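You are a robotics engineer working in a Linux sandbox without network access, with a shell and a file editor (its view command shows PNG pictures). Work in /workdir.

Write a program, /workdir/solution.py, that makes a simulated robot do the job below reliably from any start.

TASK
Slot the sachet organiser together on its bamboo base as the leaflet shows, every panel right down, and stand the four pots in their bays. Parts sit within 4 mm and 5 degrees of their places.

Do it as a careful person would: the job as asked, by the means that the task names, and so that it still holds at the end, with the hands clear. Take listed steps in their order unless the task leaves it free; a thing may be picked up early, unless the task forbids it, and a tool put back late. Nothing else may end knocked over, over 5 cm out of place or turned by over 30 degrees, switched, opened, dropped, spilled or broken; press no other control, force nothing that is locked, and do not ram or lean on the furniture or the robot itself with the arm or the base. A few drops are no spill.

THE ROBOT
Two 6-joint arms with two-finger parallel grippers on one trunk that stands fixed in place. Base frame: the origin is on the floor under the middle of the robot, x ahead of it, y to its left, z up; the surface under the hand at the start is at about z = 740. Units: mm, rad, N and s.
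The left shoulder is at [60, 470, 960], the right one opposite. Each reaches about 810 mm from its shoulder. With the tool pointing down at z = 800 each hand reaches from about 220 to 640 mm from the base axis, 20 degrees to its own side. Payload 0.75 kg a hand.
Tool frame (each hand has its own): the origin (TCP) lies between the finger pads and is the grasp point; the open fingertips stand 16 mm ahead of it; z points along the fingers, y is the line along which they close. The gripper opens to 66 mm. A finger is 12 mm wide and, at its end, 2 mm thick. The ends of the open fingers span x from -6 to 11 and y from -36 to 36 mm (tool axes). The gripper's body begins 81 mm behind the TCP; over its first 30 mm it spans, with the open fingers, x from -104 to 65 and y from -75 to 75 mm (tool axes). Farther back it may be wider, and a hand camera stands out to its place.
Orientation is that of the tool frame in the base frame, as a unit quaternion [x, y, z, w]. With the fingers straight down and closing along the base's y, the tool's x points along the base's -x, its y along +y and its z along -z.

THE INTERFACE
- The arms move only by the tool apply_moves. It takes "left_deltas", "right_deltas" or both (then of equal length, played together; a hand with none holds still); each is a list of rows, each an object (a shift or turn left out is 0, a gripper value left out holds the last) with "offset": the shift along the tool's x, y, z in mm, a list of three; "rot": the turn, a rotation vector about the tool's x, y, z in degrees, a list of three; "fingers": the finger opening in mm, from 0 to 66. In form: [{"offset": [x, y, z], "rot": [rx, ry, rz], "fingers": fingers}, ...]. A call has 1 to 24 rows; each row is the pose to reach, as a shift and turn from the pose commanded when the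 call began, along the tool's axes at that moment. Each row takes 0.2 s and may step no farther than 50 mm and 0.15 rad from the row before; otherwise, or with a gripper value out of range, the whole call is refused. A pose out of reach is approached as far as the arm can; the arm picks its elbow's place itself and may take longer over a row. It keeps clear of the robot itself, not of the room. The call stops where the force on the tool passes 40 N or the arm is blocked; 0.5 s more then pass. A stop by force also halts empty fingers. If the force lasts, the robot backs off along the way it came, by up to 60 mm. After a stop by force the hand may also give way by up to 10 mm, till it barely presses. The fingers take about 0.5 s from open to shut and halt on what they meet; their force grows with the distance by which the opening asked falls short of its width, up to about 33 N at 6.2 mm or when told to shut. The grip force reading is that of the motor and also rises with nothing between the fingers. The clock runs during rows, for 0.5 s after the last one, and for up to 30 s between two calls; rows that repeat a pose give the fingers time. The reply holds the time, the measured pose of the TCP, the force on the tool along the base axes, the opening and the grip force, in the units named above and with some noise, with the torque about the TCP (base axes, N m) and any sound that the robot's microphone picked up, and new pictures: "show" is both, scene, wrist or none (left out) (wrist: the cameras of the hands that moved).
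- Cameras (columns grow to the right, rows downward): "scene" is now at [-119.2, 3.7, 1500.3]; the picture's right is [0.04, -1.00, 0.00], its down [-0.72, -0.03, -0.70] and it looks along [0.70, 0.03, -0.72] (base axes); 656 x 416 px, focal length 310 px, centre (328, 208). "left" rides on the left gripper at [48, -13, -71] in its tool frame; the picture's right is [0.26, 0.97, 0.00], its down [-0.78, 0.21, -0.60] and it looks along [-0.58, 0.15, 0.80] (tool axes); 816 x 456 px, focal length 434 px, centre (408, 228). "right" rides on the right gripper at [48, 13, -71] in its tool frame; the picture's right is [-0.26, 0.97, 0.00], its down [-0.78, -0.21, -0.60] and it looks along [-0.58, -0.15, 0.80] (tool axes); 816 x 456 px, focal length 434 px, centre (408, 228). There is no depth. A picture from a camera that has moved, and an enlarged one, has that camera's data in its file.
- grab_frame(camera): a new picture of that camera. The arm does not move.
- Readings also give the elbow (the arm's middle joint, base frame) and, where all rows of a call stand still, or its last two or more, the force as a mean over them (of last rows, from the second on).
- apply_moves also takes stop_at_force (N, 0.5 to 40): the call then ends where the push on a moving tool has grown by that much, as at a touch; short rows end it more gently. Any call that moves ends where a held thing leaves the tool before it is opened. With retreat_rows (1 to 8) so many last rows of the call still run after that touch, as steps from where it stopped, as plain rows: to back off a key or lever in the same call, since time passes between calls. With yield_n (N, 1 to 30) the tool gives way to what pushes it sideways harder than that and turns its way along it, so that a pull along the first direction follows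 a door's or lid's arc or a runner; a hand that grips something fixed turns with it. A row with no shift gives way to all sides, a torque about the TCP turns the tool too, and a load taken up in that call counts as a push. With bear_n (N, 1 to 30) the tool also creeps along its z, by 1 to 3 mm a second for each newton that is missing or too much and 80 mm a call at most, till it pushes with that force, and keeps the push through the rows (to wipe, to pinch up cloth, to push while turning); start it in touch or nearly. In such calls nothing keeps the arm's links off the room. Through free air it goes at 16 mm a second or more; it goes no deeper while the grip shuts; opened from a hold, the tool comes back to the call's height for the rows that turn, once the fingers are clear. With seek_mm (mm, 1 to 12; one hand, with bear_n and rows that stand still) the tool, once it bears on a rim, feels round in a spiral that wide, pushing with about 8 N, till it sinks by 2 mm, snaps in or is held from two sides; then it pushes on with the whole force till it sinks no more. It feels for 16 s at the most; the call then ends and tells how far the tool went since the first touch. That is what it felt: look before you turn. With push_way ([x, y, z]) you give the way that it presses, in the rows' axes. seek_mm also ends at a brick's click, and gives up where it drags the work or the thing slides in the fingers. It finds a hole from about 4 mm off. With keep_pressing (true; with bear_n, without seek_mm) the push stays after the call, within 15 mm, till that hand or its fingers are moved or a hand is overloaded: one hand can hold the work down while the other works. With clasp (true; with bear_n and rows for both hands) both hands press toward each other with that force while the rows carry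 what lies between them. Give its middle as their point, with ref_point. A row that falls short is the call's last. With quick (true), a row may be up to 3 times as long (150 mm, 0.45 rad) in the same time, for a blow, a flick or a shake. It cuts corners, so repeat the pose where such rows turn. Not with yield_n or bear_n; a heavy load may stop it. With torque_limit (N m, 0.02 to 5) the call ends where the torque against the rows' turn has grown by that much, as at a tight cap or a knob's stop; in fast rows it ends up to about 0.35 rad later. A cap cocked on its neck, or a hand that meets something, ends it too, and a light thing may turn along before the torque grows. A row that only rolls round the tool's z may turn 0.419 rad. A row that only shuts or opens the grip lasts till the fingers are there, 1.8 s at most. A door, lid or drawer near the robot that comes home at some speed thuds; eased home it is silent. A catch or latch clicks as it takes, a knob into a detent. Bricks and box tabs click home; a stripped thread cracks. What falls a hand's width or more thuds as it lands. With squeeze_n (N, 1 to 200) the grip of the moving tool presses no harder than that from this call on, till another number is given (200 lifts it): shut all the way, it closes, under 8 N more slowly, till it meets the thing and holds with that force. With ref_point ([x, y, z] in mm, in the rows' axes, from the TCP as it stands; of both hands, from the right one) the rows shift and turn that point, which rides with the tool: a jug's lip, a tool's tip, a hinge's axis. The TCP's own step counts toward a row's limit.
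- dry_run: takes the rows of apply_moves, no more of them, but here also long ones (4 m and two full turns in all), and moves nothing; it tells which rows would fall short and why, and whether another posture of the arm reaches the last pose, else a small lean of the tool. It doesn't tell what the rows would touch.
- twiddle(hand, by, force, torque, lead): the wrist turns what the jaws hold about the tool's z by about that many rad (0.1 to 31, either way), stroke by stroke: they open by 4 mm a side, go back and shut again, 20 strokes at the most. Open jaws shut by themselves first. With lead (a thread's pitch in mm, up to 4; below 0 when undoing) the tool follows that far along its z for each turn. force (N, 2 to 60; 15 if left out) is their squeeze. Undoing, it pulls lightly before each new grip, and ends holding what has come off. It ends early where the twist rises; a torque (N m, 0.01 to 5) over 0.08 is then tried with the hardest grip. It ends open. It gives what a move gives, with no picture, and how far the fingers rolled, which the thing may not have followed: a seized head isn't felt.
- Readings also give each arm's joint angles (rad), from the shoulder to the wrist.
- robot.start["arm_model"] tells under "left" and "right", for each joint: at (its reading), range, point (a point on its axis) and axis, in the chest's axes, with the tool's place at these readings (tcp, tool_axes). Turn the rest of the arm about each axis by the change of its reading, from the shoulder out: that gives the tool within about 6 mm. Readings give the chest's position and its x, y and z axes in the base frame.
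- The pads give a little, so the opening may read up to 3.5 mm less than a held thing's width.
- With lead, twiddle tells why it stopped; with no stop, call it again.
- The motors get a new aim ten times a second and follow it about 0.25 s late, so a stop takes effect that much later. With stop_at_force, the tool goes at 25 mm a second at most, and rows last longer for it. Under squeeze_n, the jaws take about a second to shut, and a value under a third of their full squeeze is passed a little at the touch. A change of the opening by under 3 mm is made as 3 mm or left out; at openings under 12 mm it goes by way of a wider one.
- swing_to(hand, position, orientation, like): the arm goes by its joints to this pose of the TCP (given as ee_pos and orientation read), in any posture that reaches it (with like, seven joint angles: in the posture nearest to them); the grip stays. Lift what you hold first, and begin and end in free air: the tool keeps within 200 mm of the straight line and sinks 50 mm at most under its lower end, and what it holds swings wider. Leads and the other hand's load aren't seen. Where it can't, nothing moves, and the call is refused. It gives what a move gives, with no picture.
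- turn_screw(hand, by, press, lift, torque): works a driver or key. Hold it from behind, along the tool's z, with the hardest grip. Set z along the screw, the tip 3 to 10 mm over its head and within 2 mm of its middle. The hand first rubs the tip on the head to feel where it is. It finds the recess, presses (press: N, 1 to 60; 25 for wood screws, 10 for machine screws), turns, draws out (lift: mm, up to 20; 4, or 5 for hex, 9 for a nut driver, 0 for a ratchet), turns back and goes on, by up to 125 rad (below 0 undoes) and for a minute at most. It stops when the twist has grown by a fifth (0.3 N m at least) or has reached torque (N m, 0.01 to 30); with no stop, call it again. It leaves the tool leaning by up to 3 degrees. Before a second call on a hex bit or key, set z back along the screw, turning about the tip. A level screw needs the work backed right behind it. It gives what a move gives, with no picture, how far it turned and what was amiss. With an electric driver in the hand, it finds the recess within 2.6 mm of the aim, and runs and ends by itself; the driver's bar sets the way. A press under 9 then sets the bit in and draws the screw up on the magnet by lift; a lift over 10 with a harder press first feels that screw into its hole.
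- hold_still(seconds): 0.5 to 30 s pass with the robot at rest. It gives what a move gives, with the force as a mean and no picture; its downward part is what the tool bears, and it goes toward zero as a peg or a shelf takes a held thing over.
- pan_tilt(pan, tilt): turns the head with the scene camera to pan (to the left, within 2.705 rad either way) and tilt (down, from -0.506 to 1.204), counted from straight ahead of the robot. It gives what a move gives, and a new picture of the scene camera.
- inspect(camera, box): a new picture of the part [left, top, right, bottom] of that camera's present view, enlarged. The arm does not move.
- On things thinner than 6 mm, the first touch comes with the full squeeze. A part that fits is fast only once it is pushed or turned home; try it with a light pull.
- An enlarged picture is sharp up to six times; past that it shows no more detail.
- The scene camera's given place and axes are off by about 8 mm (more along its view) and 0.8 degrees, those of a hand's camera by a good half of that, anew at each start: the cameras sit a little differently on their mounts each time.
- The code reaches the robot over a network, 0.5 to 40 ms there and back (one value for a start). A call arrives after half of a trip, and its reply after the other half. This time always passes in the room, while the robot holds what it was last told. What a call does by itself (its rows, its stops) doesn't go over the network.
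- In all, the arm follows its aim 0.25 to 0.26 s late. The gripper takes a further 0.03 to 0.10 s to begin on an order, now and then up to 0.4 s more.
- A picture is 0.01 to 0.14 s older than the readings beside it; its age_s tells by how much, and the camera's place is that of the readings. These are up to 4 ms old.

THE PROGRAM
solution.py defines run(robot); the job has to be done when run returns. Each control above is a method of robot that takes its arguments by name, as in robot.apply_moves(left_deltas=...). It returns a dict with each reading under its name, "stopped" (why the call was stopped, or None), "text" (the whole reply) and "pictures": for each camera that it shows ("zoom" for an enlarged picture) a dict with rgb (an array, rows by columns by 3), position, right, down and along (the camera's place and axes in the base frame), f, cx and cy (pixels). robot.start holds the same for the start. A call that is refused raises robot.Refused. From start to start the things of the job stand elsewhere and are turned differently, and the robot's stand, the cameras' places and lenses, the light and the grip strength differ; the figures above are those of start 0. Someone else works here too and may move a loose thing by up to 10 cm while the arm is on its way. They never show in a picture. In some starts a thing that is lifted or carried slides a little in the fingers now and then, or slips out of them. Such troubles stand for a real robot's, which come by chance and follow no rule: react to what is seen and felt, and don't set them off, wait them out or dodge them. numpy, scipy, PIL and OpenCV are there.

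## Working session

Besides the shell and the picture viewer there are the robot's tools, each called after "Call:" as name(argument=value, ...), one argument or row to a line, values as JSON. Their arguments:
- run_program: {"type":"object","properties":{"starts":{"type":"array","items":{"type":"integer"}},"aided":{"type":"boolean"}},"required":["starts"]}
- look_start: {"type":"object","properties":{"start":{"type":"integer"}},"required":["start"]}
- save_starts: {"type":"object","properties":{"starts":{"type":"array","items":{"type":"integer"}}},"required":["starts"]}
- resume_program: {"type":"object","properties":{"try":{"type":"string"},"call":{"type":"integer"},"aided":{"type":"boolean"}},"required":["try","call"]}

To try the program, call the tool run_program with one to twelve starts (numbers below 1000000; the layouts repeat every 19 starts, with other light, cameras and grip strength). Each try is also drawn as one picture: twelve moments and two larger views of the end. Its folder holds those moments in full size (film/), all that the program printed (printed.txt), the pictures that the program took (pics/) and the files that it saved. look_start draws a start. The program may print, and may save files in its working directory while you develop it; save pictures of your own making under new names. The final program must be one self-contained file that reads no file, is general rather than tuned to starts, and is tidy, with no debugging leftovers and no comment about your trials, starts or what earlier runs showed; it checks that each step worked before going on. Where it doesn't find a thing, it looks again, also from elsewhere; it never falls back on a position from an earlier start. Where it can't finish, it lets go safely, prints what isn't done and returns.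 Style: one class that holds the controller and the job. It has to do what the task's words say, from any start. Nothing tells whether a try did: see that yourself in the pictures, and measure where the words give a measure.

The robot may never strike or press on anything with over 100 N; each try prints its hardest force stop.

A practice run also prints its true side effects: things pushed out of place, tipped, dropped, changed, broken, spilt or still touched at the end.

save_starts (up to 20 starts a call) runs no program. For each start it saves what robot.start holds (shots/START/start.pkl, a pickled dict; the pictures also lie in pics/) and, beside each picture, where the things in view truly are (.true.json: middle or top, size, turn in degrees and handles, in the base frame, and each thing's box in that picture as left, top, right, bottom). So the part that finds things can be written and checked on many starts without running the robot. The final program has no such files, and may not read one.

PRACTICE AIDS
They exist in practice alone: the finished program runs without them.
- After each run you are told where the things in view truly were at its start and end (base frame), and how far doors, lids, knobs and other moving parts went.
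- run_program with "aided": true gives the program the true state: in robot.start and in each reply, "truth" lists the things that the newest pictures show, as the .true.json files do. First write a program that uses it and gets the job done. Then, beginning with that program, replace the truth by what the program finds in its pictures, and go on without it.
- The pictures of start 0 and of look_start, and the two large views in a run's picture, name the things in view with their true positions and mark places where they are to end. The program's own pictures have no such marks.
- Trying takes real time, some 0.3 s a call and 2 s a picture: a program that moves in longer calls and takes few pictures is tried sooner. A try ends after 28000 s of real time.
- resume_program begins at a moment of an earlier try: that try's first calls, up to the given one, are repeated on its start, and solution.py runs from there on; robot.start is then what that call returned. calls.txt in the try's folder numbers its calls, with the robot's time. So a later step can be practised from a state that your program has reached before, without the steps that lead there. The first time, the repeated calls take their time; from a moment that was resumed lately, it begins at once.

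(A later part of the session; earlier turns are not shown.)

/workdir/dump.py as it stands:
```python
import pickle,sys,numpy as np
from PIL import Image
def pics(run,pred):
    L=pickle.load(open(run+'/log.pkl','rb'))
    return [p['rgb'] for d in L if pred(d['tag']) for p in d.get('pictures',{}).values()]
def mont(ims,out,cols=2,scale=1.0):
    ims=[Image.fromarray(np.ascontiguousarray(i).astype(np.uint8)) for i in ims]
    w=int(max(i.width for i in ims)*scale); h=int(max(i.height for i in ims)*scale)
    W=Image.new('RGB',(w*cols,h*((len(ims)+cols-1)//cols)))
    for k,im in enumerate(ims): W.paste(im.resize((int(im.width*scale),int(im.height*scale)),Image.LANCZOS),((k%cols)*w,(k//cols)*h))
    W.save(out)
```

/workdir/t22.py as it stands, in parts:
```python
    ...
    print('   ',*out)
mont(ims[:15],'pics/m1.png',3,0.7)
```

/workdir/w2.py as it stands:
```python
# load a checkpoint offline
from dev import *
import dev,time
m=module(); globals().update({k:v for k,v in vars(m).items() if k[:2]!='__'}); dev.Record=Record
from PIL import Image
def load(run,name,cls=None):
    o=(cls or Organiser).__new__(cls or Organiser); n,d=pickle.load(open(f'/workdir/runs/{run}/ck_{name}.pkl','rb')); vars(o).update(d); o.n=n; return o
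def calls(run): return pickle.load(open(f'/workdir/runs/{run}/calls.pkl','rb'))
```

Call:
run_program(
  starts=[30,33,34,36,37,38,39,40,41,43],
  aided=true,
)

```text
start 30: the program ran to its end; ended at 445 s after 230 calls; force stops 0; side effects: none; picture: runs/018_start30/film.png
truly, at the start (base frame, mm): organiser base middle [489.0, 7.0, 749.0], turned -83.0 degrees; organiser divider middle [373.0, 364.0, 800.0], turned -88.0 degrees; organiser divider middle [375.0, 326.0, 800.0], turned -88.0 degrees; organiser divider middle [376.0, 288.0, 800.0], turned -88.0 degrees; organiser divider middle [377.0, 250.0, 800.0], turned -88.0 degrees; organiser divider middle [379.0, 212.0, 800.0], turned -88.0 degrees; notched organiser wall middle [411.0, -195.0, 767.0], turned -2.0 degrees; low organiser wall middle [409.0, -275.0, 778.0], turned -2.0 degrees; tall organiser wall middle [410.0, -235.0, 790.0], turned -2.0 degrees; yellow sugar pot middle [629.0, -401.0, 799.0], turned -81.0 degrees; green tea pot middle [320.0, 69.0, 799.0], turned 175.0 degrees; blue coffee pot middle [514.0, -430.0, 799.0], turned -171.0 degrees; red straw pot middle [303.0, -117.0, 799.0], turned 157.0 degrees; wall holder middle [410.0, -235.0, 748.0], turned -92.0 degrees; divider holder middle [376.0, 288.0, 749.0], turned -88.0 degrees
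truly, at the end (base frame, mm): organiser base middle [334.0, 16.0, 749.0], turned -95.0 degrees; organiser divider middle [375.0, 126.0, 764.0], turned -165.0 degrees; organiser divider middle [375.0, 326.0, 800.0], turned -88.0 degrees; organiser divider middle [376.0, 288.0, 800.0], turned -88.0 degrees; organiser divider middle [377.0, 250.0, 800.0], turned -88.0 degrees; organiser divider middle [376.0, 137.0, 760.0], turned -130.0 degrees; notched organiser wall middle [411.0, -197.0, 767.0], turned -2.0 degrees; low organiser wall middle [422.0, -152.0, 783.0], turned 72.0 degrees; tall organiser wall middle [410.0, -159.0, 777.0], turned 11.0 degrees; yellow sugar pot middle [629.0, -401.0, 799.0], turned -81.0 degrees; green tea pot middle [418.0, 492.0, 767.0], turned 82.0 degrees; blue coffee pot middle [514.0, -430.0, 799.0], turned -171.0 degrees; red straw pot middle [303.0, -404.0, 799.0], turned 105.0 degrees
FINISHED

start 33: the program ran to its end; ended at 679 s after 392 calls; force stops 0; side effects: sc wall back was dropped, not set down; sc divider was dropped, not set down; sc pot was dropped, not set down; sc pot was dropped, not set down; picture: runs/018_start33/film.png
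truly, at the start (base frame, mm): organiser base middle [455.0, 150.0, 749.0], turned -90.0 degrees; organiser divider middle [440.0, 539.0, 800.0], turned -107.0 degrees; organiser divider middle [429.0, 502.0, 800.0], turned -107.0 degrees; organiser divider middle [418.0, 466.0, 800.0], turned -107.0 degrees; organiser divider middle [408.0, 429.0, 800.0], turned -107.0 degrees; organiser divider middle [397.0, 393.0, 800.0], turned -107.0 degrees; notched organiser wall middle [434.0, -70.0, 767.0], turned 3.0 degrees; low organiser wall middle [438.0, -150.0, 778.0], turned 3.0 degrees; tall organiser wall middle [436.0, -110.0, 790.0], turned 3.0 degrees; yellow sugar pot middle [560.0, -228.0, 799.0], turned 7.0 degrees; green tea pot middle [321.0, 205.0, 799.0], turned -165.0 degrees; blue coffee pot middle [463.0, -267.0, 799.0], turned -179.0 degrees; red straw pot middle [299.0, 60.0, 799.0], turned 52.0 degrees; divider holder middle [418.0, 466.0, 749.0], turned -107.0 degrees; wall holder middle [436.0, -110.0, 748.0], turned -87.0 degrees; leaflet middle [767.0, 173.0, 873.0], turned -97.0 degrees
truly, at the end (base frame, mm): organiser base middle [324.0, 124.0, 749.0], turned -90.0 degrees; organiser divider middle [439.0, 446.0, 760.0], turned -34.0 degrees; organiser divider middle [325.0, 62.0, 800.0], turned -90.0 degrees; organiser divider middle [325.0, 124.0, 800.0], turned -90.0 degrees; organiser divider middle [324.0, 186.0, 800.0], turned -90.0 degrees; organiser divider middle [324.0, 248.0, 800.0], turned -90.0 degrees; notched organiser wall middle [429.0, -79.0, 767.0], turned 7.0 degrees; low organiser wall middle [439.0, -163.0, 779.0], turned 7.0 degrees; tall organiser wall middle [442.0, -121.0, 780.0], turned 7.0 degrees;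 yellow sugar pot middle [278.0, 475.0, 799.0], turned 91.0 degrees; green tea pot middle [286.0, 596.0, 799.0], turned -61.0 degrees; blue coffee pot middle [490.0, 7.0, 767.0], turned -160.0 degrees; red straw pot middle [621.0, 315.0, 767.0], turned 102.0 degrees; divider holder middle [418.0, 466.0, 749.0], turned -107.0 degrees
Trying again, as the base is not seen where it should be.
FINISHED

start 34: the program ran to its end; ended at 422 s after 289 calls; force stops 0; side effects: none; picture: runs/018_start34/film.png
truly, at the start (base frame, mm): organiser base middle [555.0, 50.0, 749.0], turned -90.0 degrees; organiser divider middle [612.0, 404.0, 800.0], turned -107.0 degrees; organiser divider middle [601.0, 367.0, 800.0], turned -107.0 degrees; organiser divider middle [590.0, 331.0, 800.0], turned -107.0 degrees; organiser divider middle [579.0, 295.0, 800.0], turned -107.0 degrees; organiser divider middle [567.0, 258.0, 800.0], turned -107.0 degrees; notched organiser wall middle [521.0, -157.0, 767.0], turned 3.0 degrees; low organiser wall middle [526.0, -236.0, 778.0], turned 3.0 degrees; tall organiser wall middle [524.0, -196.0, 790.0], turned 3.0 degrees; yellow sugar pot middle [642.0, -400.0, 799.0], turned 104.0 degrees; green tea pot middle [409.0, 136.0, 799.0], turned -88.0 degrees; blue coffee pot middle [497.0, -405.0, 799.0], turned 169.0 degrees; red straw pot middle [416.0, 45.0, 799.0], turned 121.0 degrees; wall holder middle [524.0, -196.0, 748.0], turned -87.0 degrees
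truly, at the end (base frame, mm): organiser base middle [427.0, 52.0, 749.0], turned -94.0 degrees; organiser divider middle [612.0, 404.0, 800.0], turned -107.0 degrees; organiser divider middle [422.0, -10.0, 800.0], turned -94.0 degrees; organiser divider middle [427.0, 52.0, 800.0], turned -94.0 degrees; organiser divider middle [431.0, 113.0, 800.0], turned -94.0 degrees; organiser divider middle [436.0, 175.0, 800.0], turned -94.0 degrees; notched organiser wall middle [521.0, -157.0, 767.0], turned 3.0 degrees; low organiser wall middle [526.0, -236.0, 778.0], turned 3.0 degrees; tall organiser wall middle [524.0, -196.0, 790.0], turned 3.0 degrees; yellow sugar pot middle [450.0, 439.0, 799.0], turned 175.0 degrees; green tea pot middle [401.0, 316.0, 799.0], turned -24.0 degrees; blue coffee pot middle [497.0, -405.0, 799.0], turned 169.0 degrees; red straw pot middle [388.0, -363.0, 799.0], turned 107.0 degrees
Trying again, as no hand can take the divider to its place.
Trying again, as no hand can take the divider to its place.
Trying again, as no hand can take the divider to its place.
EXC Trouble('no hand can take the divider to its place') after ['']

start 36: the program ran to its end; ended at 591 s after 307 calls; force stops 0; side effects: sc wall back was dropped, not set down; sc pot was dropped, not set down; sc divider was dropped, not set down; picture: runs/018_start36/film.png
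truly, at the start (base frame, mm): organiser base middle [530.0, 102.0, 749.0], turned -85.0 degrees; organiser divider middle [497.0, 476.0, 800.0], turned -107.0 degrees; organiser divider middle [486.0, 440.0, 800.0], turned -107.0 degrees; organiser divider middle [474.0, 404.0, 800.0], turned -107.0 degrees; organiser divider middle [463.0, 367.0, 800.0], turned -107.0 degrees; organiser divider middle [452.0, 331.0, 800.0], turned -107.0 degrees; notched organiser wall middle [485.0, -105.0, 767.0], turned 0.0 degrees; low organiser wall middle [485.0, -185.0, 778.0], turned 0.0 degrees; tall organiser wall middle [485.0, -145.0, 790.0], turned 0.0 degrees; yellow sugar pot middle [621.0, -279.0, 799.0], turned -42.0 degrees; green tea pot middle [351.0, 121.0, 799.0], turned -70.0 degrees; blue coffee pot middle [405.0, -362.0, 799.0], turned -116.0 degrees; red straw pot middle [383.0, -19.0, 799.0], turned 100.0 degrees; wall holder middle [485.0, -145.0, 748.0], turned -90.0 degrees; divider holder middle [474.0, 404.0, 749.0], turned -107.0 degrees
truly, at the end (base frame, mm): organiser base middle [372.0, 87.0, 749.0], turned -93.0 degrees; organiser divider middle [501.0, 439.0, 813.0], turned -106.0 degrees; organiser divider middle [485.0, 437.0, 800.0], turned -107.0 degrees; organiser divider middle [474.0, 404.0, 800.0], turned -107.0 degrees; organiser divider middle [462.0, 368.0, 800.0], turned -107.0 degrees; organiser divider middle [379.0, 211.0, 800.0], turned -93.0 degrees; notched organiser wall middle [485.0, -103.0, 767.0], turned 0.0 degrees; low organiser wall middle [484.0, -144.0, 774.0], turned 0.0 degrees; tall organiser wall middle [480.0, -116.0, 783.0], turned 0.0 degrees; yellow sugar pot middle [489.0, 614.0, 799.0], turned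 19.0 degrees; green tea pot middle [338.0, 512.0, 799.0], turned 9.0 degrees; blue coffee pot middle [384.0, -325.0, 767.0], turned 128.0 degrees; red straw pot middle [397.0, -5.0, 817.0], turned 87.0 degrees; divider holder middle [474.0, 404.0, 749.0], turned -107.0 degrees
FINISHED

start 37: the program ran to its end; ended at 682 s after 382 calls; force stops 0; side effects: sc wall back was dropped, not set down; sc pot was dropped, not set down; sc wall middle was dropped, not set down; picture: runs/018_start37/film.png
truly, at the start (base frame, mm): organiser base middle [484.0, 130.0, 749.0], turned -89.0 degrees; organiser divider middle [518.0, 490.0, 800.0], turned -114.0 degrees; organiser divider middle [503.0, 455.0, 800.0], turned -114.0 degrees; organiser divider middle [488.0, 420.0, 800.0], turned -114.0 degrees; organiser divider middle [472.0, 386.0, 800.0], turned -114.0 degrees; organiser divider middle [457.0, 351.0, 800.0], turned -114.0 degrees; notched organiser wall middle [406.0, -136.0, 767.0], turned 2.0 degrees; low organiser wall middle [409.0, -216.0, 778.0], turned 2.0 degrees; tall organiser wall middle [407.0, -176.0, 790.0], turned 2.0 degrees; yellow sugar pot middle [549.0, -350.0, 799.0], turned -97.0 degrees; green tea pot middle [345.0, 200.0, 799.0], turned -6.0 degrees; blue coffee pot middle [446.0, -346.0, 799.0], turned 140.0 degrees; red straw pot middle [307.0, -4.0, 799.0], turned -72.0 degrees; wall holder middle [407.0, -176.0, 748.0], turned -88.0 degrees; divider holder middle [488.0, 420.0, 749.0], turned -114.0 degrees; leaflet middle [761.0, 186.0, 873.0], turned -87.0 degrees
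truly, at the end (base frame, mm): organiser base middle [329.0, 87.0, 749.0], turned -93.0 degrees; organiser divider middle [322.0, -34.0, 800.0], turned -93.0 degrees; organiser divider middle [326.0, 25.0, 800.0], turned -93.0 degrees; organiser divider middle [329.0, 87.0, 800.0], turned -93.0 degrees; organiser divider middle [332.0, 149.0, 800.0], turned -93.0 degrees; organiser divider middle [336.0, 211.0, 800.0], turned -93.0 degrees; notched organiser wall middle [406.0, -135.0, 767.0], turned 2.0 degrees; low organiser wall middle [404.0, -93.0, 790.0], turned 38.0 degrees; tall organiser wall middle [396.0, -63.0, 799.0], turned 35.0 degrees; yellow sugar pot middle [331.0, 480.0, 799.0], turned 2.0 degrees; green tea pot middle [293.0, 350.0, 799.0], turned -28.0 degrees; blue coffee pot middle [468.0, -181.0, 815.0], turned 156.0 degrees; red straw pot middle [301.0, -343.0, 799.0], turned -151.0 degrees; divider holder middle [488.0, 420.0, 749.0], turned -114.0 degrees
FINISHED

start 38: the program ran to its end; ended at 146 s after 96 calls; force stops 0; side effects: none; picture: runs/018_start38/film.png
truly, at the start (base frame, mm): organiser base middle [453.0, 147.0, 749.0], turned -83.0 degrees; organiser divider middle [482.0, 497.0, 800.0], turned -86.0 degrees; organiser divider middle [485.0, 459.0, 800.0], turned -86.0 degrees; organiser divider middle [487.0, 421.0, 800.0], turned -86.0 degrees; organiser divider middle [490.0, 383.0, 800.0], turned -86.0 degrees; organiser divider middle [492.0, 346.0, 800.0], turned -86.0 degrees; notched organiser wall middle [435.0, -105.0, 767.0], turned 0.0 degrees; low organiser wall middle [435.0, -185.0, 778.0], turned 0.0 degrees; tall organiser wall middle [435.0, -145.0, 790.0],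 turned 0.0 degrees; yellow sugar pot middle [476.0, -358.0, 799.0], turned 63.0 degrees; green tea pot middle [301.0, 203.0, 799.0], turned -95.0 degrees; blue coffee pot middle [369.0, -274.0, 799.0], turned 91.0 degrees; red straw pot middle [298.0, -32.0, 799.0], turned -16.0 degrees; wall holder middle [435.0, -145.0, 748.0], turned -90.0 degrees; divider holder middle [487.0, 421.0, 749.0], turned -86.0 degrees; leaflet middle [727.0, 16.0, 873.0], turned -93.0 degrees
truly, at the end (base frame, mm): organiser base middle [453.0, 147.0, 749.0], turned -83.0 degrees; organiser divider middle [482.0, 497.0, 800.0], turned -86.0 degrees; organiser divider middle [485.0, 459.0, 800.0], turned -86.0 degrees; organiser divider middle [487.0, 421.0, 800.0], turned -86.0 degrees; organiser divider middle [490.0, 383.0, 800.0], turned -86.0 degrees; organiser divider middle [492.0, 346.0, 800.0], turned -86.0 degrees; notched organiser wall middle [435.0, -105.0, 767.0], turned 0.0 degrees; low organiser wall middle [435.0, -185.0, 778.0], turned 0.0 degrees; tall organiser wall middle [435.0, -145.0, 790.0], turned 0.0 degrees; yellow sugar pot middle [440.0, -337.0, 802.0], turned 60.0 degrees; green tea pot middle [286.0, 373.0, 799.0], turned -113.0 degrees; blue coffee pot middle [367.0, -274.0, 799.0], turned 91.0 degrees; red straw pot middle [289.0, -397.0, 799.0], turned -72.0 degrees; wall holder middle [435.0, -145.0, 748.0], turned -90.0 degrees
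Trying again, as the right arm was stopped: stopped in row 9 (right hand): the held thing left the tool; the commanded pose is now the measured one.
EXC Trouble('the yellow pot has slipped out of the fingers') after ['']

start 39: the program ran to its end; ended at 124 s after 81 calls; force stops 0; side effects: none; picture: runs/018_start39/film.png
truly, at the start (base frame, mm): organiser base middle [477.0, 36.0, 749.0], turned -89.0 degrees; organiser divider middle [552.0, 411.0, 800.0], turned -124.0 degrees; organiser divider middle [531.0, 379.0, 800.0], turned -124.0 degrees; organiser divider middle [510.0, 347.0, 800.0], turned -124.0 degrees; organiser divider middle [489.0, 316.0, 800.0], turned -124.0 degrees; organiser divider middle [467.0, 284.0, 800.0], turned -124.0 degrees; notched organiser wall middle [508.0, -197.0, 767.0], turned -19.0 degrees; low organiser wall middle [483.0, -273.0, 778.0], turned -19.0 degrees; tall organiser wall middle [495.0, -235.0, 790.0], turned -19.0 degrees; yellow sugar pot middle [572.0, -436.0, 799.0], turned 94.0 degrees; green tea pot middle [335.0, 173.0, 799.0], turned 0.0 degrees; blue coffee pot middle [468.0, -470.0, 799.0], turned 48.0 degrees; red straw pot middle [334.0, 8.0, 799.0], turned 128.0 degrees; divider holder middle [510.0, 347.0, 749.0], turned -124.0 degrees; wall holder middle [495.0, -235.0, 748.0], turned -109.0 degrees
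truly, at the end (base frame, mm): organiser base middle [477.0, 36.0, 749.0], turned -89.0 degrees; organiser divider middle [552.0, 411.0, 800.0], turned -124.0 degrees; organiser divider middle [531.0, 379.0, 800.0], turned -124.0 degrees; organiser divider middle [510.0, 347.0, 800.0], turned -124.0 degrees; organiser divider middle [489.0, 316.0, 800.0], turned -124.0 degrees; organiser divider middle [467.0, 284.0, 800.0], turned -124.0 degrees; notched organiser wall middle [508.0, -197.0, 767.0], turned -19.0 degrees; low organiser wall middle [483.0, -273.0, 778.0], turned -19.0 degrees; tall organiser wall middle [495.0, -235.0, 790.0], turned -19.0 degrees; yellow sugar pot middle [572.0, -436.0, 799.0], turned 94.0 degrees; green tea pot middle [337.0, 394.0, 799.0], turned -15.0 degrees; blue coffee pot middle [468.0, -470.0, 799.0], turned 48.0 degrees; red straw pot middle [333.0, 6.0, 799.0], turned 128.0 degrees; wall holder middle [495.0, -235.0, 748.0], turned -109.0 degrees; divider holder middle [510.0, 347.0, 749.0], turned -124.0 degrees
Trying again, as the right arm was stopped: stopped in row 8 (right hand): the held thing left the tool; the commanded pose is now the measured one.
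EXC Trouble('the red pot has slipped out of the fingers') after ['']

start 40: the program ran to its end; ended at 704 s after 408 calls; force stops 0; side effects: sc pot was dropped, not set down; sc pot was dropped, not set down; sc wall middle was dropped, not set down; picture: runs/018_start40/film.png
truly, at the start (base frame, mm): organiser base middle [521.0, 94.0, 749.0], turned -78.0 degrees; organiser divider middle [409.0, 495.0, 800.0], turned -77.0 degrees; organiser divider middle [418.0, 458.0, 800.0], turned -77.0 degrees; organiser divider middle [427.0, 421.0, 800.0], turned -77.0 degrees; organiser divider middle [435.0, 384.0, 800.0], turned -77.0 degrees; organiser divider middle [444.0, 347.0, 800.0], turned -77.0 degrees; notched organiser wall middle [555.0, -124.0, 767.0], turned 2.0 degrees; low organiser wall middle [558.0, -204.0, 778.0], turned 2.0 degrees; tall organiser wall middle [557.0, -164.0, 790.0], turned 2.0 degrees; yellow sugar pot middle [545.0, -309.0, 799.0], turned 74.0 degrees; green tea pot middle [333.0, 192.0, 799.0], turned -99.0 degrees; blue coffee pot middle [410.0, -377.0, 799.0], turned -151.0 degrees; red straw pot middle [347.0, 98.0, 799.0], turned -63.0 degrees; wall holder middle [557.0, -164.0, 748.0], turned -88.0 degrees; divider holder middle [427.0, 421.0, 749.0], turned -77.0 degrees
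truly, at the end (base frame, mm): organiser base middle [401.0, 85.0, 749.0], turned -101.0 degrees; organiser divider middle [378.0, -36.0, 800.0], turned -100.0 degrees; organiser divider middle [389.0, 24.0, 800.0], turned -100.0 degrees; organiser divider middle [401.0, 86.0, 800.0], turned -101.0 degrees; organiser divider middle [412.0, 147.0, 800.0], turned -100.0 degrees; organiser divider middle [424.0, 208.0, 800.0], turned -101.0 degrees; notched organiser wall middle [556.0, -145.0, 758.0], turned 2.0 degrees; low organiser wall middle [491.0, -72.0, 758.0], turned 33.0 degrees; tall organiser wall middle [462.0, 75.0, 804.0], turned 79.0 degrees; yellow sugar pot middle [470.0, 633.0, 799.0], turned -158.0 degrees; green tea pot middle [338.0, 603.0, 799.0], turned -64.0 degrees; blue coffee pot middle [480.0, -208.0, 815.0], turned -129.0 degrees; red straw pot middle [-264.0, -608.0, 27.0], turned -140.0 degrees; divider holder middle [427.0, 421.0, 749.0], turned -77.0 degrees
FINISHED

start 41: the program ran to its end; ended at 540 s after 351 calls; force stops 0; side effects: none; picture: runs/018_start41/film.png
truly, at the start (base frame, mm): organiser base middle [489.0, 161.0, 749.0], turned -94.0 degrees; organiser divider middle [529.0, 558.0, 800.0], turned -81.0 degrees; organiser divider middle [535.0, 521.0, 800.0], turned -81.0 degrees; organiser divider middle [541.0, 483.0, 800.0], turned -81.0 degrees; organiser divider middle [546.0, 445.0, 800.0], turned -81.0 degrees; organiser divider middle [552.0, 408.0, 800.0], turned -81.0 degrees; notched organiser wall middle [527.0, -68.0, 767.0], turned 6.0 degrees; low organiser wall middle [536.0, -148.0, 778.0], turned 6.0 degrees; tall organiser wall middle [532.0, -108.0,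 790.0], turned 6.0 degrees; yellow sugar pot middle [589.0, -250.0, 799.0], turned 24.0 degrees; green tea pot middle [330.0, 157.0, 799.0], turned -162.0 degrees; blue coffee pot middle [456.0, -288.0, 799.0], turned -127.0 degrees; red straw pot middle [326.0, 25.0, 799.0], turned 55.0 degrees; divider holder middle [541.0, 483.0, 749.0], turned -81.0 degrees; wall holder middle [532.0, -108.0, 748.0], turned -84.0 degrees
truly, at the end (base frame, mm): organiser base middle [382.0, 123.0, 749.0], turned -89.0 degrees; organiser divider middle [383.0, -2.0, 800.0], turned -89.0 degrees; organiser divider middle [382.0, 60.0, 800.0], turned -89.0 degrees; organiser divider middle [382.0, 122.0, 800.0], turned -89.0 degrees; organiser divider middle [381.0, 184.0, 800.0], turned -89.0 degrees; organiser divider middle [380.0, 246.0, 800.0], turned -89.0 degrees; notched organiser wall middle [482.0, -73.0, 774.0], turned 6.0 degrees; low organiser wall middle [381.0, 122.0, 792.0], turned 90.0 degrees; tall organiser wall middle [443.0, 123.0, 804.0], turned 91.0 degrees; yellow sugar pot middle [339.0, 651.0, 799.0], turned 123.0 degrees; green tea pot middle [338.0, 400.0, 799.0], turned -104.0 degrees; blue coffee pot middle [456.0, -288.0, 799.0], turned -127.0 degrees; red straw pot middle [358.0, 530.0, 799.0], turned 101.0 degrees; wall holder middle [532.0, -108.0, 748.0], turned -84.0 degrees; divider holder middle [541.0, 483.0, 749.0], turned -81.0 degrees; leaflet middle [840.0, 79.0, 873.0], turned -96.0 degrees
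Trying again, as the right arm was stopped: stopped in row 8 (right hand): the held thing left the tool; the commanded pose is now the measured one.
EXC Trouble('the notched wall has slipped out of the fingers') after ['']

start 43: the program ran to its end; ended at 703 s after 412 calls; force stops 0; side effects: sc wall middle was dropped, not set down; sc pot was dropped, not set down; sc wall front was dropped, not set down; picture: runs/018_start43/film.png
truly, at the start (base frame, mm): organiser base middle [440.0, 86.0, 749.0], turned -86.0 degrees; organiser divider middle [555.0, 454.0, 800.0], turned -115.0 degrees; organiser divider middle [539.0, 420.0, 800.0], turned -115.0 degrees; organiser divider middle [523.0, 386.0, 800.0], turned -115.0 degrees; organiser divider middle [506.0, 351.0, 800.0], turned -115.0 degrees; organiser divider middle [490.0, 317.0, 800.0], turned -115.0 degrees; notched organiser wall middle [405.0, -109.0, 767.0], turned 0.0 degrees; low organiser wall middle [405.0, -189.0, 778.0], turned 0.0 degrees; tall organiser wall middle [405.0, -149.0, 790.0], turned 0.0 degrees; yellow sugar pot middle [600.0, -327.0, 799.0], turned 75.0 degrees; green tea pot middle [350.0, 284.0, 799.0], turned 180.0 degrees; blue coffee pot middle [444.0, -312.0, 799.0], turned 10.0 degrees; red straw pot middle [293.0, 20.0, 799.0], turned 156.0 degrees; divider holder middle [523.0, 386.0, 749.0], turned -115.0 degrees; wall holder middle [405.0, -149.0, 748.0], turned -90.0 degrees; leaflet middle [777.0, 41.0, 873.0], turned -100.0 degrees
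truly, at the end (base frame, mm): organiser base middle [332.0, 98.0, 749.0], turned -90.0 degrees; organiser divider middle [332.0, -26.0, 800.0], turned -90.0 degrees; organiser divider middle [331.0, 36.0, 800.0], turned -90.0 degrees; organiser divider middle [331.0, 98.0, 800.0], turned -90.0 degrees; organiser divider middle [331.0, 160.0, 800.0], turned -90.0 degrees; organiser divider middle [331.0, 222.0, 800.0], turned -89.0 degrees; notched organiser wall middle [400.0, -105.0, 783.0], turned 3.0 degrees; low organiser wall middle [441.0, -70.0, 759.0], turned 17.0 degrees; tall organiser wall middle [393.0, 99.0, 804.0], turned 90.0 degrees; yellow sugar pot middle [293.0, 620.0, 799.0], turned -132.0 degrees; green tea pot middle [386.0, 505.0, 799.0], turned -174.0 degrees; blue coffee pot middle [445.0, -312.0, 799.0], turned 10.0 degrees; red straw pot middle [258.0, 502.0, 767.0], turned -128.0 degrees
FINISHED
```

```bash
cd /workdir; cat > t31.py <<'E'
import pickle,sys,re,numpy as np
for run in sys.argv[1:]:
    C=pickle.load(open(f'runs/{run}/calls.pkl','rb'))
    for i,(n,k,kw,r) in enumerate(C):
        if r.get('stopped') and 'left the tool' in r['stopped']:
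            h='left' if 'left hand' in r['stopped'] else 'right'
            print(run,r['stopped'][:30])
            for n2,k2,kw2,r2 in C[i-3:i+2]: print('  ',n2,k2,len(kw2.get(h+'_deltas',[])),r2['time_s'],r2[h+'_ee_pos'],r2[h+'_finger_gap'],r2[h+'_grasp_force'])
            break
E
python3 t31.py 017_start16 017_start17 018_start38 018_start39 018_start41; grep -h "DROP\|FELL" runs/018_*/log.txt | cut -c1-150; ls runs/018_*/ck_drop*
```

```text
017_start16 stopped in row 9 (right hand):
   274 apply_moves 3 427.0 [463.7, -130.2, 863.5] 20.2 0.1
   275 apply_moves 9 429.3 [463.5, -129.1, 826.1] 20.2 0.2
   276 apply_moves 4 430.6 [463.4, -129.2, 826.0] 3.1 33.2
   277 apply_moves 9 433.6 [463.6, -129.6, 867.2] 0.0 24.1
   278 swing_to 0 434.3 [463.6, -130.4, 867.3] 0.0 23.7
017_start17 stopped in row 24 (left hand):
   198 apply_moves 9 313.8 [503.2, 394.7, 830.4] 20.4 0.1
   199 apply_moves 4 315.1 [504.0, 394.4, 831.6] 3.1 22.5
   200 apply_moves 9 317.5 [504.8, 394.4, 871.4] 3.1 22.8
   201 apply_moves 24 323.3 [415.4, 82.9, 900.7] 0.0 16.5
   202 swing_to 0 324.0 [415.1, 83.1, 900.7] 0.0 16.9
018_start38 stopped in row 9 (right hand):
[115 183s] DROP divider row 3 of 8
[130 220s] FELL divider from [340.9 141.2 815.1] [377.0, 136.0, 760.0] -113.0 90
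[140 238s] DROP divider row 14 of 30
[155 278s] FELL divider from [402.8  89.4 915.6] [375.0, 126.0, 764.0] 153.0 90
[155 278s] FELL divider from [402.8  89.4 915.6] [376.0, 137.0, 760.0] -125.0 90
[163 293s] DROP tall wall row 7 of 26
[178 330s] FELL tall wall from [ 416.9 -155.3  852.8] [413.0, -161.0, 778.0] 15.0 112
[186 346s] DROP low wall row 7 of 25
[201 382s] FELL low wall from [ 409.7 -162.7  827.4] [422.0, -152.0, 783.0] 72.0 93
[201 382s] FELL low wall from [ 409.7 -162.7  827.4] [629.0, -401.0, 799.0] -81.0 0
[215 409s] DROP green pot row 12 of 30
[230 445s] FELL green pot from [411.6 337.  903. ] [418.0, 492.0, 767.0] 82.0 90
[293 457s] DROP divider row 8 of 36
[308 492s] FELL divider from [473.6 423.4 916.6] [459.0, 422.0, 760.0] -21.0 90
[316 509s] DROP tall wall row 6 of 35
[331 547s] FELL tall wall from [434.8 -97.2 940.4] [445.0, -136.0, 793.0] 3.0 38
[354 586s] DROP blue pot row 17 of 25
[369 627s] FELL blue pot from [392.9  47.2 900.5] [490.0, 7.0, 767.0] -160.0 90
[377 641s] DROP red pot row 18 of 37
[392 679s] FELL red pot from [526.4 301.7 902.6] [621.0, 315.0, 767.0] 102.0 90
[173 280s] DROP divider row 2 of 22
[196 330s] DROP divider row 7 of 36
[211 365s] FELL divider from [513.2 395.4 919.5] [501.0, 439.0, 813.0] -106.0 10
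[211 365s] FELL divider from [513.2 395.4 919.5] [485.0, 437.0, 800.0] -107.0 4
[220 382s] DROP tall wall row 7 of 31
[235 420s] FELL tall wall from [ 471.7 -101.7  894.9] [480.0, -116.0, 784.0] 0.0 56
[244 438s] DROP low wall row 8 of 31
[259 476s] FELL low wall from [ 469.4 -109.   899.9] [484.0, -144.0, 774.0] 0.0 62
[259 476s] FELL low wall from [ 469.4 -109.   899.9] [489.0, 614.0, 799.0] 19.0 0
[268 494s] DROP blue pot row 18 of 31
[283 535s] FELL blue pot from [454.7 -82.8 919.2] [384.0, -325.0, 767.0] 128.0 90
[292 554s] DROP red pot row 0 of 3
[307 591s] FELL red pot from [398.3   2.1 866.7] [397.0, -5.0, 817.0] 87.0 0
[296 472s] DROP tall wall row 14 of 30
[311 513s] FELL tall wall from [395.8 -41.2 894.7] [396.0, -63.0, 799.0] 34.0 23
[319 530s] DROP low wall row 12 of 30
[334 570s] FELL low wall from [392.  -75.9 909.9] [404.0, -93.0, 790.0] 38.0 40
[334 570s] FELL low wall from [392.  -75.9 909.9] [331.0, 480.0, 799.0] 2.0 0
[343 587s] DROP blue pot row 13 of 27
[358 626s] FELL blue pot from [ 451.  -118.5  918.4] [468.0, -181.0, 815.0] 156.0 0
[367 644s] DROP red pot row 4 of 25
[382 682s] FELL red pot from [ 305.  -337.9  903.4] [301.0, -343.0, 799.0] -151.0 0
[321 502s] DROP low wall row 14 of 29
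[336 542s] FELL low wall from [483.1 -45.1 901.3] [486.0, -69.0, 774.0] 36.0 104
[336 542s] FELL low wall from [483.1 -45.1 901.3] [470.0, 633.0, 799.0] -158.0 0
[345 558s] DROP notched wall row 7 of 9
[360 596s] FELL notched wall from [ 568.1 -124.9  785.1] [556.0, -145.0, 758.0] 2.0 90
[370 613s] DROP blue pot row 13 of 26
[385 651s] FELL blue pot from [ 493.3 -144.2  898.6] [480.0, -208.0, 815.0] -129.0 0
[393 666s] DROP red pot row 8 of 18
[408 704s] FELL red pot from [ 412.2 -148.8  894.9] [-264.0, -608.0, 27.0] -140.0 90
[322 500s] DROP low wall row 13 of 32
[337 540s] FELL low wall from [386.3 -57.  907.3] [402.0, -69.0, 792.0] 27.0 57
[337 540s] FELL low wall from [386.3 -57.  907.3] [284.0, 607.0, 799.0] -148.0 0
[350 562s] DROP notched wall row 7 of 33
[365 600s] FELL notched wall from [397.7 -67.2 901.3] [400.0, -105.0, 783.0] 3.0 2
[374 615s] DROP blue pot row 8 of 9
[389 650s] FELL blue pot from [ 452.1 -309.2  782. ] [445.0, -312.0, 799.0] 10.0 0
[397 666s] DROP red pot row 11 of 40
[412 703s] FELL red pot from [326.  405.7 907.3] [258.0, 502.0, 767.0] -128.0 90
runs/018_start30/ck_drop1.pkl
runs/018_start30/ck_drop2.pkl
runs/018_start30/ck_drop3.pkl
runs/018_start30/ck_drop4.pkl
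runs/018_start30/ck_drop5.pkl
runs/018_start33/ck_drop1.pkl
runs/018_start33/ck_drop2.pkl
runs/018_start33/ck_drop3.pkl
runs/018_start33/ck_drop4.pkl
runs/018_start36/ck_drop1.pkl
runs/018_start36/ck_drop2.pkl
runs/018_start36/ck_drop3.pkl
runs/018_start36/ck_drop4.pkl
runs/018_start36/ck_drop5.pkl
runs/018_start36/ck_drop6.pkl
runs/018_start37/ck_drop1.pkl
runs/018_start37/ck_drop2.pkl
runs/018_start37/ck_drop3.pkl
runs/018_start37/ck_drop4.pkl
runs/018_start40/ck_drop1.pkl
runs/018_start40/ck_drop2.pkl
runs/018_start40/ck_drop3.pkl
runs/018_start40/ck_drop4.pkl
runs/018_start43/ck_drop1.pkl
runs/018_start43/ck_drop2.pkl
runs/018_start43/ck_drop3.pkl
runs/018_start43/ck_drop4.pklTraceback (most recent call last):
  File "/workdir/t31.py", line 8, in <module>
    for n2,k2,kw2,r2 in C[i-3:i+2]: print('  ',n2,k2,len(kw2.get(h+'_deltas',[])),r2['time_s'],r2[h+'_ee_pos'],r2[h+'_finger_gap'],r2[h+'_grasp_force'])
                                                                                  ~~^^^^^^^^^^
KeyError: 'time_s'
```

```bash
cd /workdir; python3 - <<'E'
import pickle
C=pickle.load(open('runs/018_start38/calls.pkl','rb'))
print(len(C)); 
for n,k,kw,r in C[-5:]: print(n,k,len(kw.get('right_deltas',[])),r.get('time_s'),r.get('right_ee_pos'),r.get('right_finger_gap'),r.get('stopped'))
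print(C[-2][3]['text'][:900])
for run in ('018_start39','018_start41'):
    C=pickle.load(open(f'runs/{run}/calls.pkl','rb'))
    for n,k,kw,r in C[-4:]: print(n,k,len(kw.get('right_deltas',[])),r.get('time_s'),r.get('right_ee_pos'),r.get('right_finger_gap'),r.get('stopped'))
    print([(t['name'],t['centre'],t['yaw'],t.get('tilt')) for t in C[-1][3].get('truth') or []][:0])
E
cat > t32.py <<'E'
from w2 import *
import glob
fs=sorted(glob.glob('runs/018_*/ck_drop*.pkl')); ims=[]
for f in fs[int(sys.argv[1]):int(sys.argv[2])]:
    o=load(f.split('/')[1],f.split('ck_')[1][:-4]); v=o.views[-1]
    im=(255*(np.clip(v.rgb,0,255)/255)**0.8).astype(np.uint8); cv2.putText(im,f[14:16]+' '+f[-5]+' '+o.fallen.name,(5,30),0,1,(255,0,0),2); ims.append(im)
mont(ims,'pics/m1.png',4,0.6)
E
python3 t32.py 0 16
```

```text
96
92 apply_moves 8 138.5 [475.6, -356.5, 855.9] 66.0 None
93 apply_moves 4 139.8 [475.5, -356.5, 855.9] 54.2 None
94 apply_moves 9 142.7 [477.4, -356.3, 896.7] 0.0 stopped in row 9 (right hand): the held thing left the tool; the commanded pose is now the measured one
95 swing_to 0 143.4 [476.9, -356.1, 896.3] 0.0 None
96 apply_moves 0 145.8 [477.2, -356.0, 896.6] 0.0 None
time_s: 143.4
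left_ee_pos: [300.6, 552.0, 1123.4]
left_orientation: [0.002, 1.0, 0.0, 0.001]
left_contact_force: [1.7, 0.1, 0.7]
left_ft_torque: [-0.07, 0.01, 0.01]
left_finger_gap: 66.0
left_grasp_force: 0.0
left_joint angles: [-0.328, -0.326, 0.0, 1.696, 0.0, 1.772, -0.333]
left_elbow: [22.0, 457.1, 1262.8]
right_ee_pos: [476.9, -356.1, 896.3]
right_orientation: [0.265, 0.96, -0.004, 0.095]
right_contact_force: [-1.7, -0.2, -1.0]
right_ft_torque: [-0.05, 0.04, -0.02]
right_finger_gap: 0.0
right_grasp_force: 16.6
right_joint angles: [0.318, 0.267, 0.0, 1.794, -0.138, 0.932, 0.93]
right_elbow: [189.9, -426.9, 1234.1]
chest position: [0.1, -0.2, 960.2]
chest axes: [[1.0, 0.0, 0.0], [0.0, 1.0, 0.0], [0.0, 0.0, 1.0]]
head pan, tilt: [0.082, 0.822]
78 apply_moves 4 118.7 [338.6, 11.0, 851.5] 54.1 None
79 apply_moves 9 121.2 [338.7, 11.2, 885.9] 0.0 stopped in row 8 (right hand): the held thing left the tool; the commanded pose is now the measured one
80 swing_to 0 121.9 [338.5, 10.8, 885.9] 0.0 None
81 apply_moves 0 124.3 [338.6, 11.0, 886.2] 0.0 None
[]
348 apply_moves 9 533.9 [448.5, -76.3, 817.4] 3.4 None
349 apply_moves 24 536.6 [442.1, -66.7, 938.3] 0.0 stopped in row 8 (right hand): the held thing left the tool; the commanded pose is now the measured one
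350 swing_to 0 537.4 [442.1, -66.9, 938.4] 0.0 None
351 apply_moves 0 539.8 [442.2, -66.8, 938.7] 0.0 None
[]
```

View /workdir/pics/m1.png

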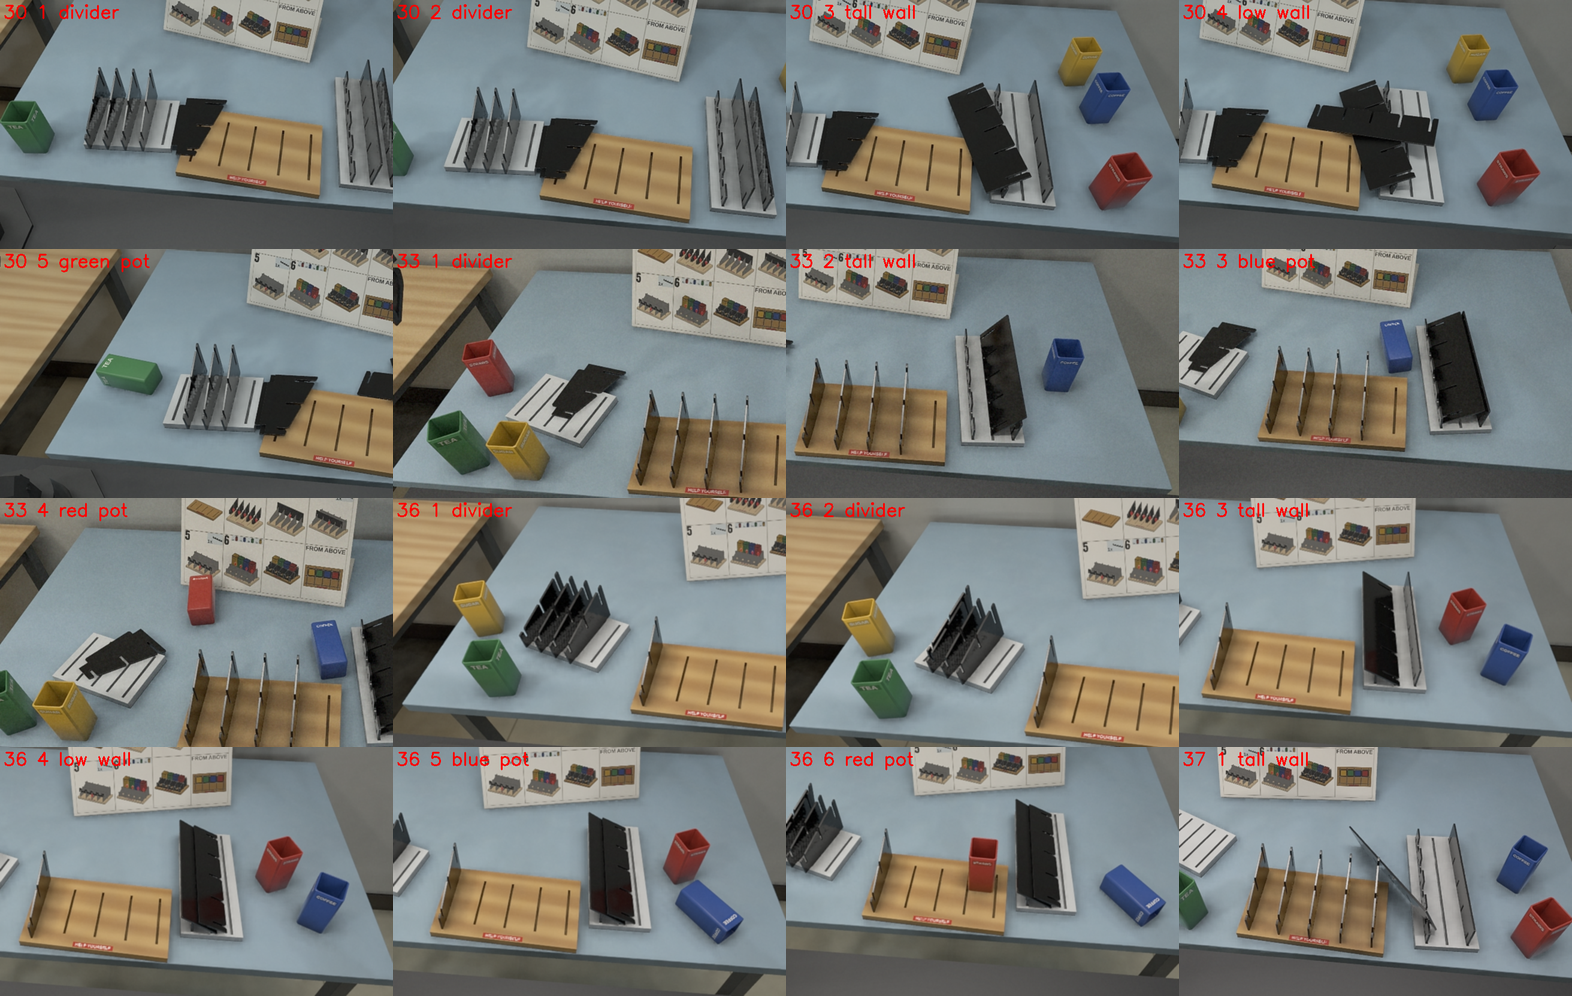

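```bash
cd /workdir; python3 t32.py 16 28; cp pics/m1.png pics/m2.png; ls runs/018_start41/film | tail -4; python3 - <<'E'
import sys; sys.path.insert(0,'/workdir')
from dump import mont
from PIL import Image; import numpy as np,glob
ims=[np.array(Image.open(sorted(glob.glob(f'/workdir/runs/018_start{s}/film/*'))[-1]).convert('RGB')) for s in (38,41)]
print(ims[0].shape); mont(ims,'/workdir/pics/m1.png',2,0.8)
E
```

```text
08_303s.png
09_381s.png
10_500s.png
11_540s.png
(400, 640, 3)
```

View /workdir/pics/m2.png

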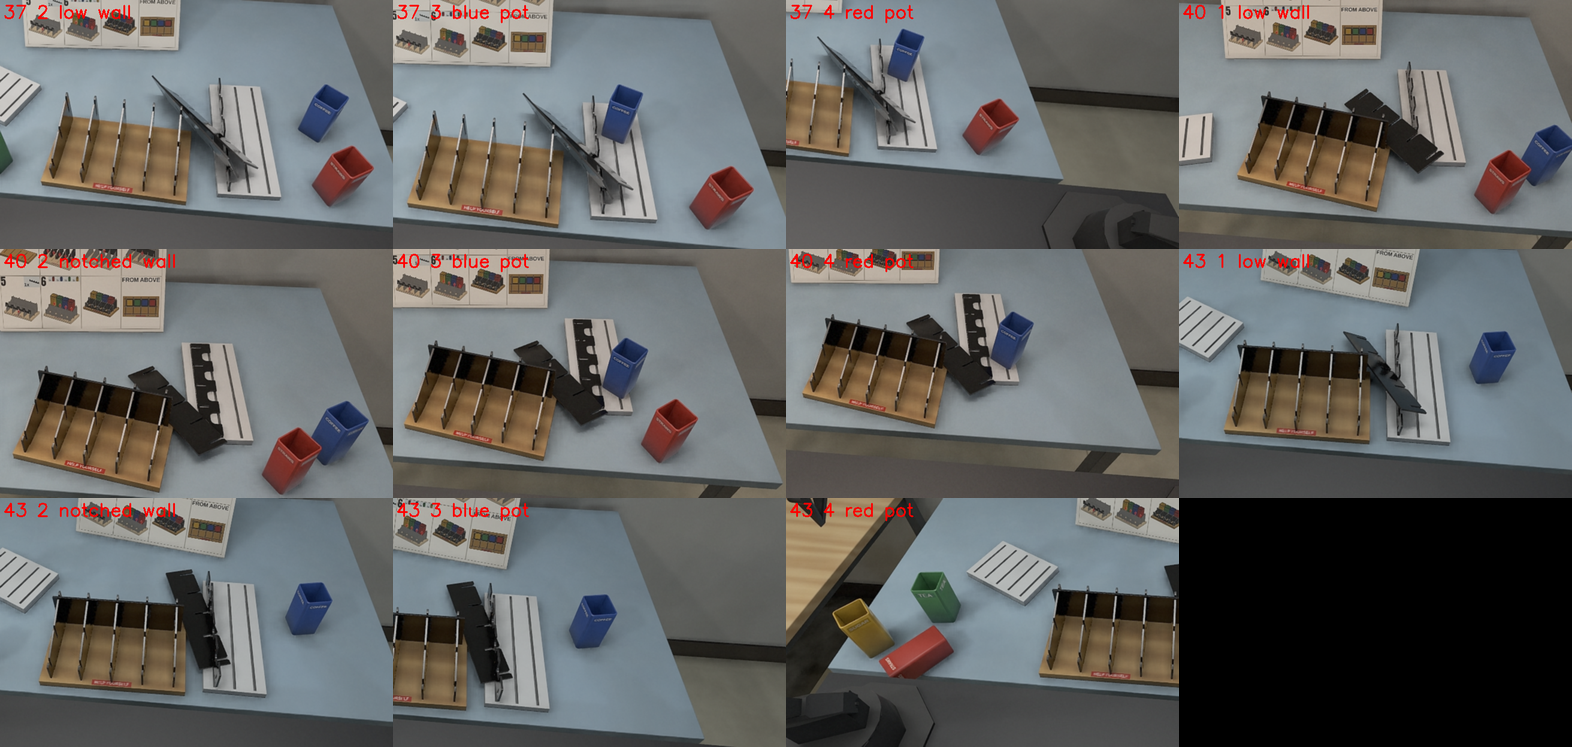

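View /workdir/pics/m1.png

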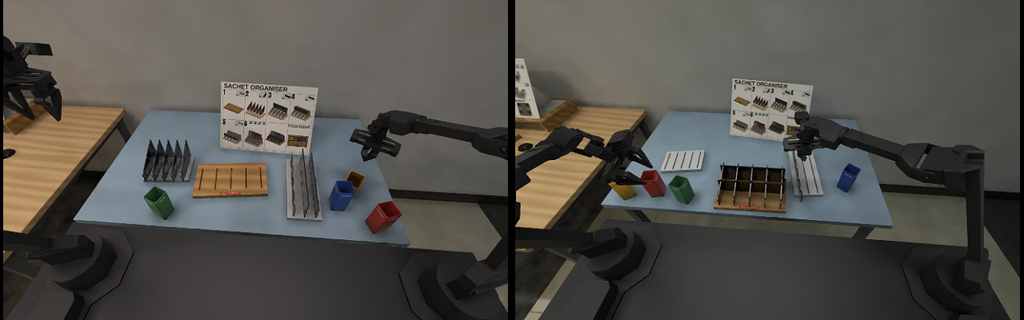

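```bash
cd /workdir; cat > t33.py <<'E'
from w2 import *
ims=[]
for a in sys.argv[1:]:
    r,d=a.split('-'); o=load('018_start'+r,'drop'+d)
    for v in o.views[:4]: ims.append((255*(np.clip(v.rgb,0,255)/255)**0.8).astype(np.uint8))
mont(ims,'pics/m1.png',4,0.5)
E
python3 t33.py 33-2 36-2 37-1 43-1 33-3
```

```text
(no output)
```

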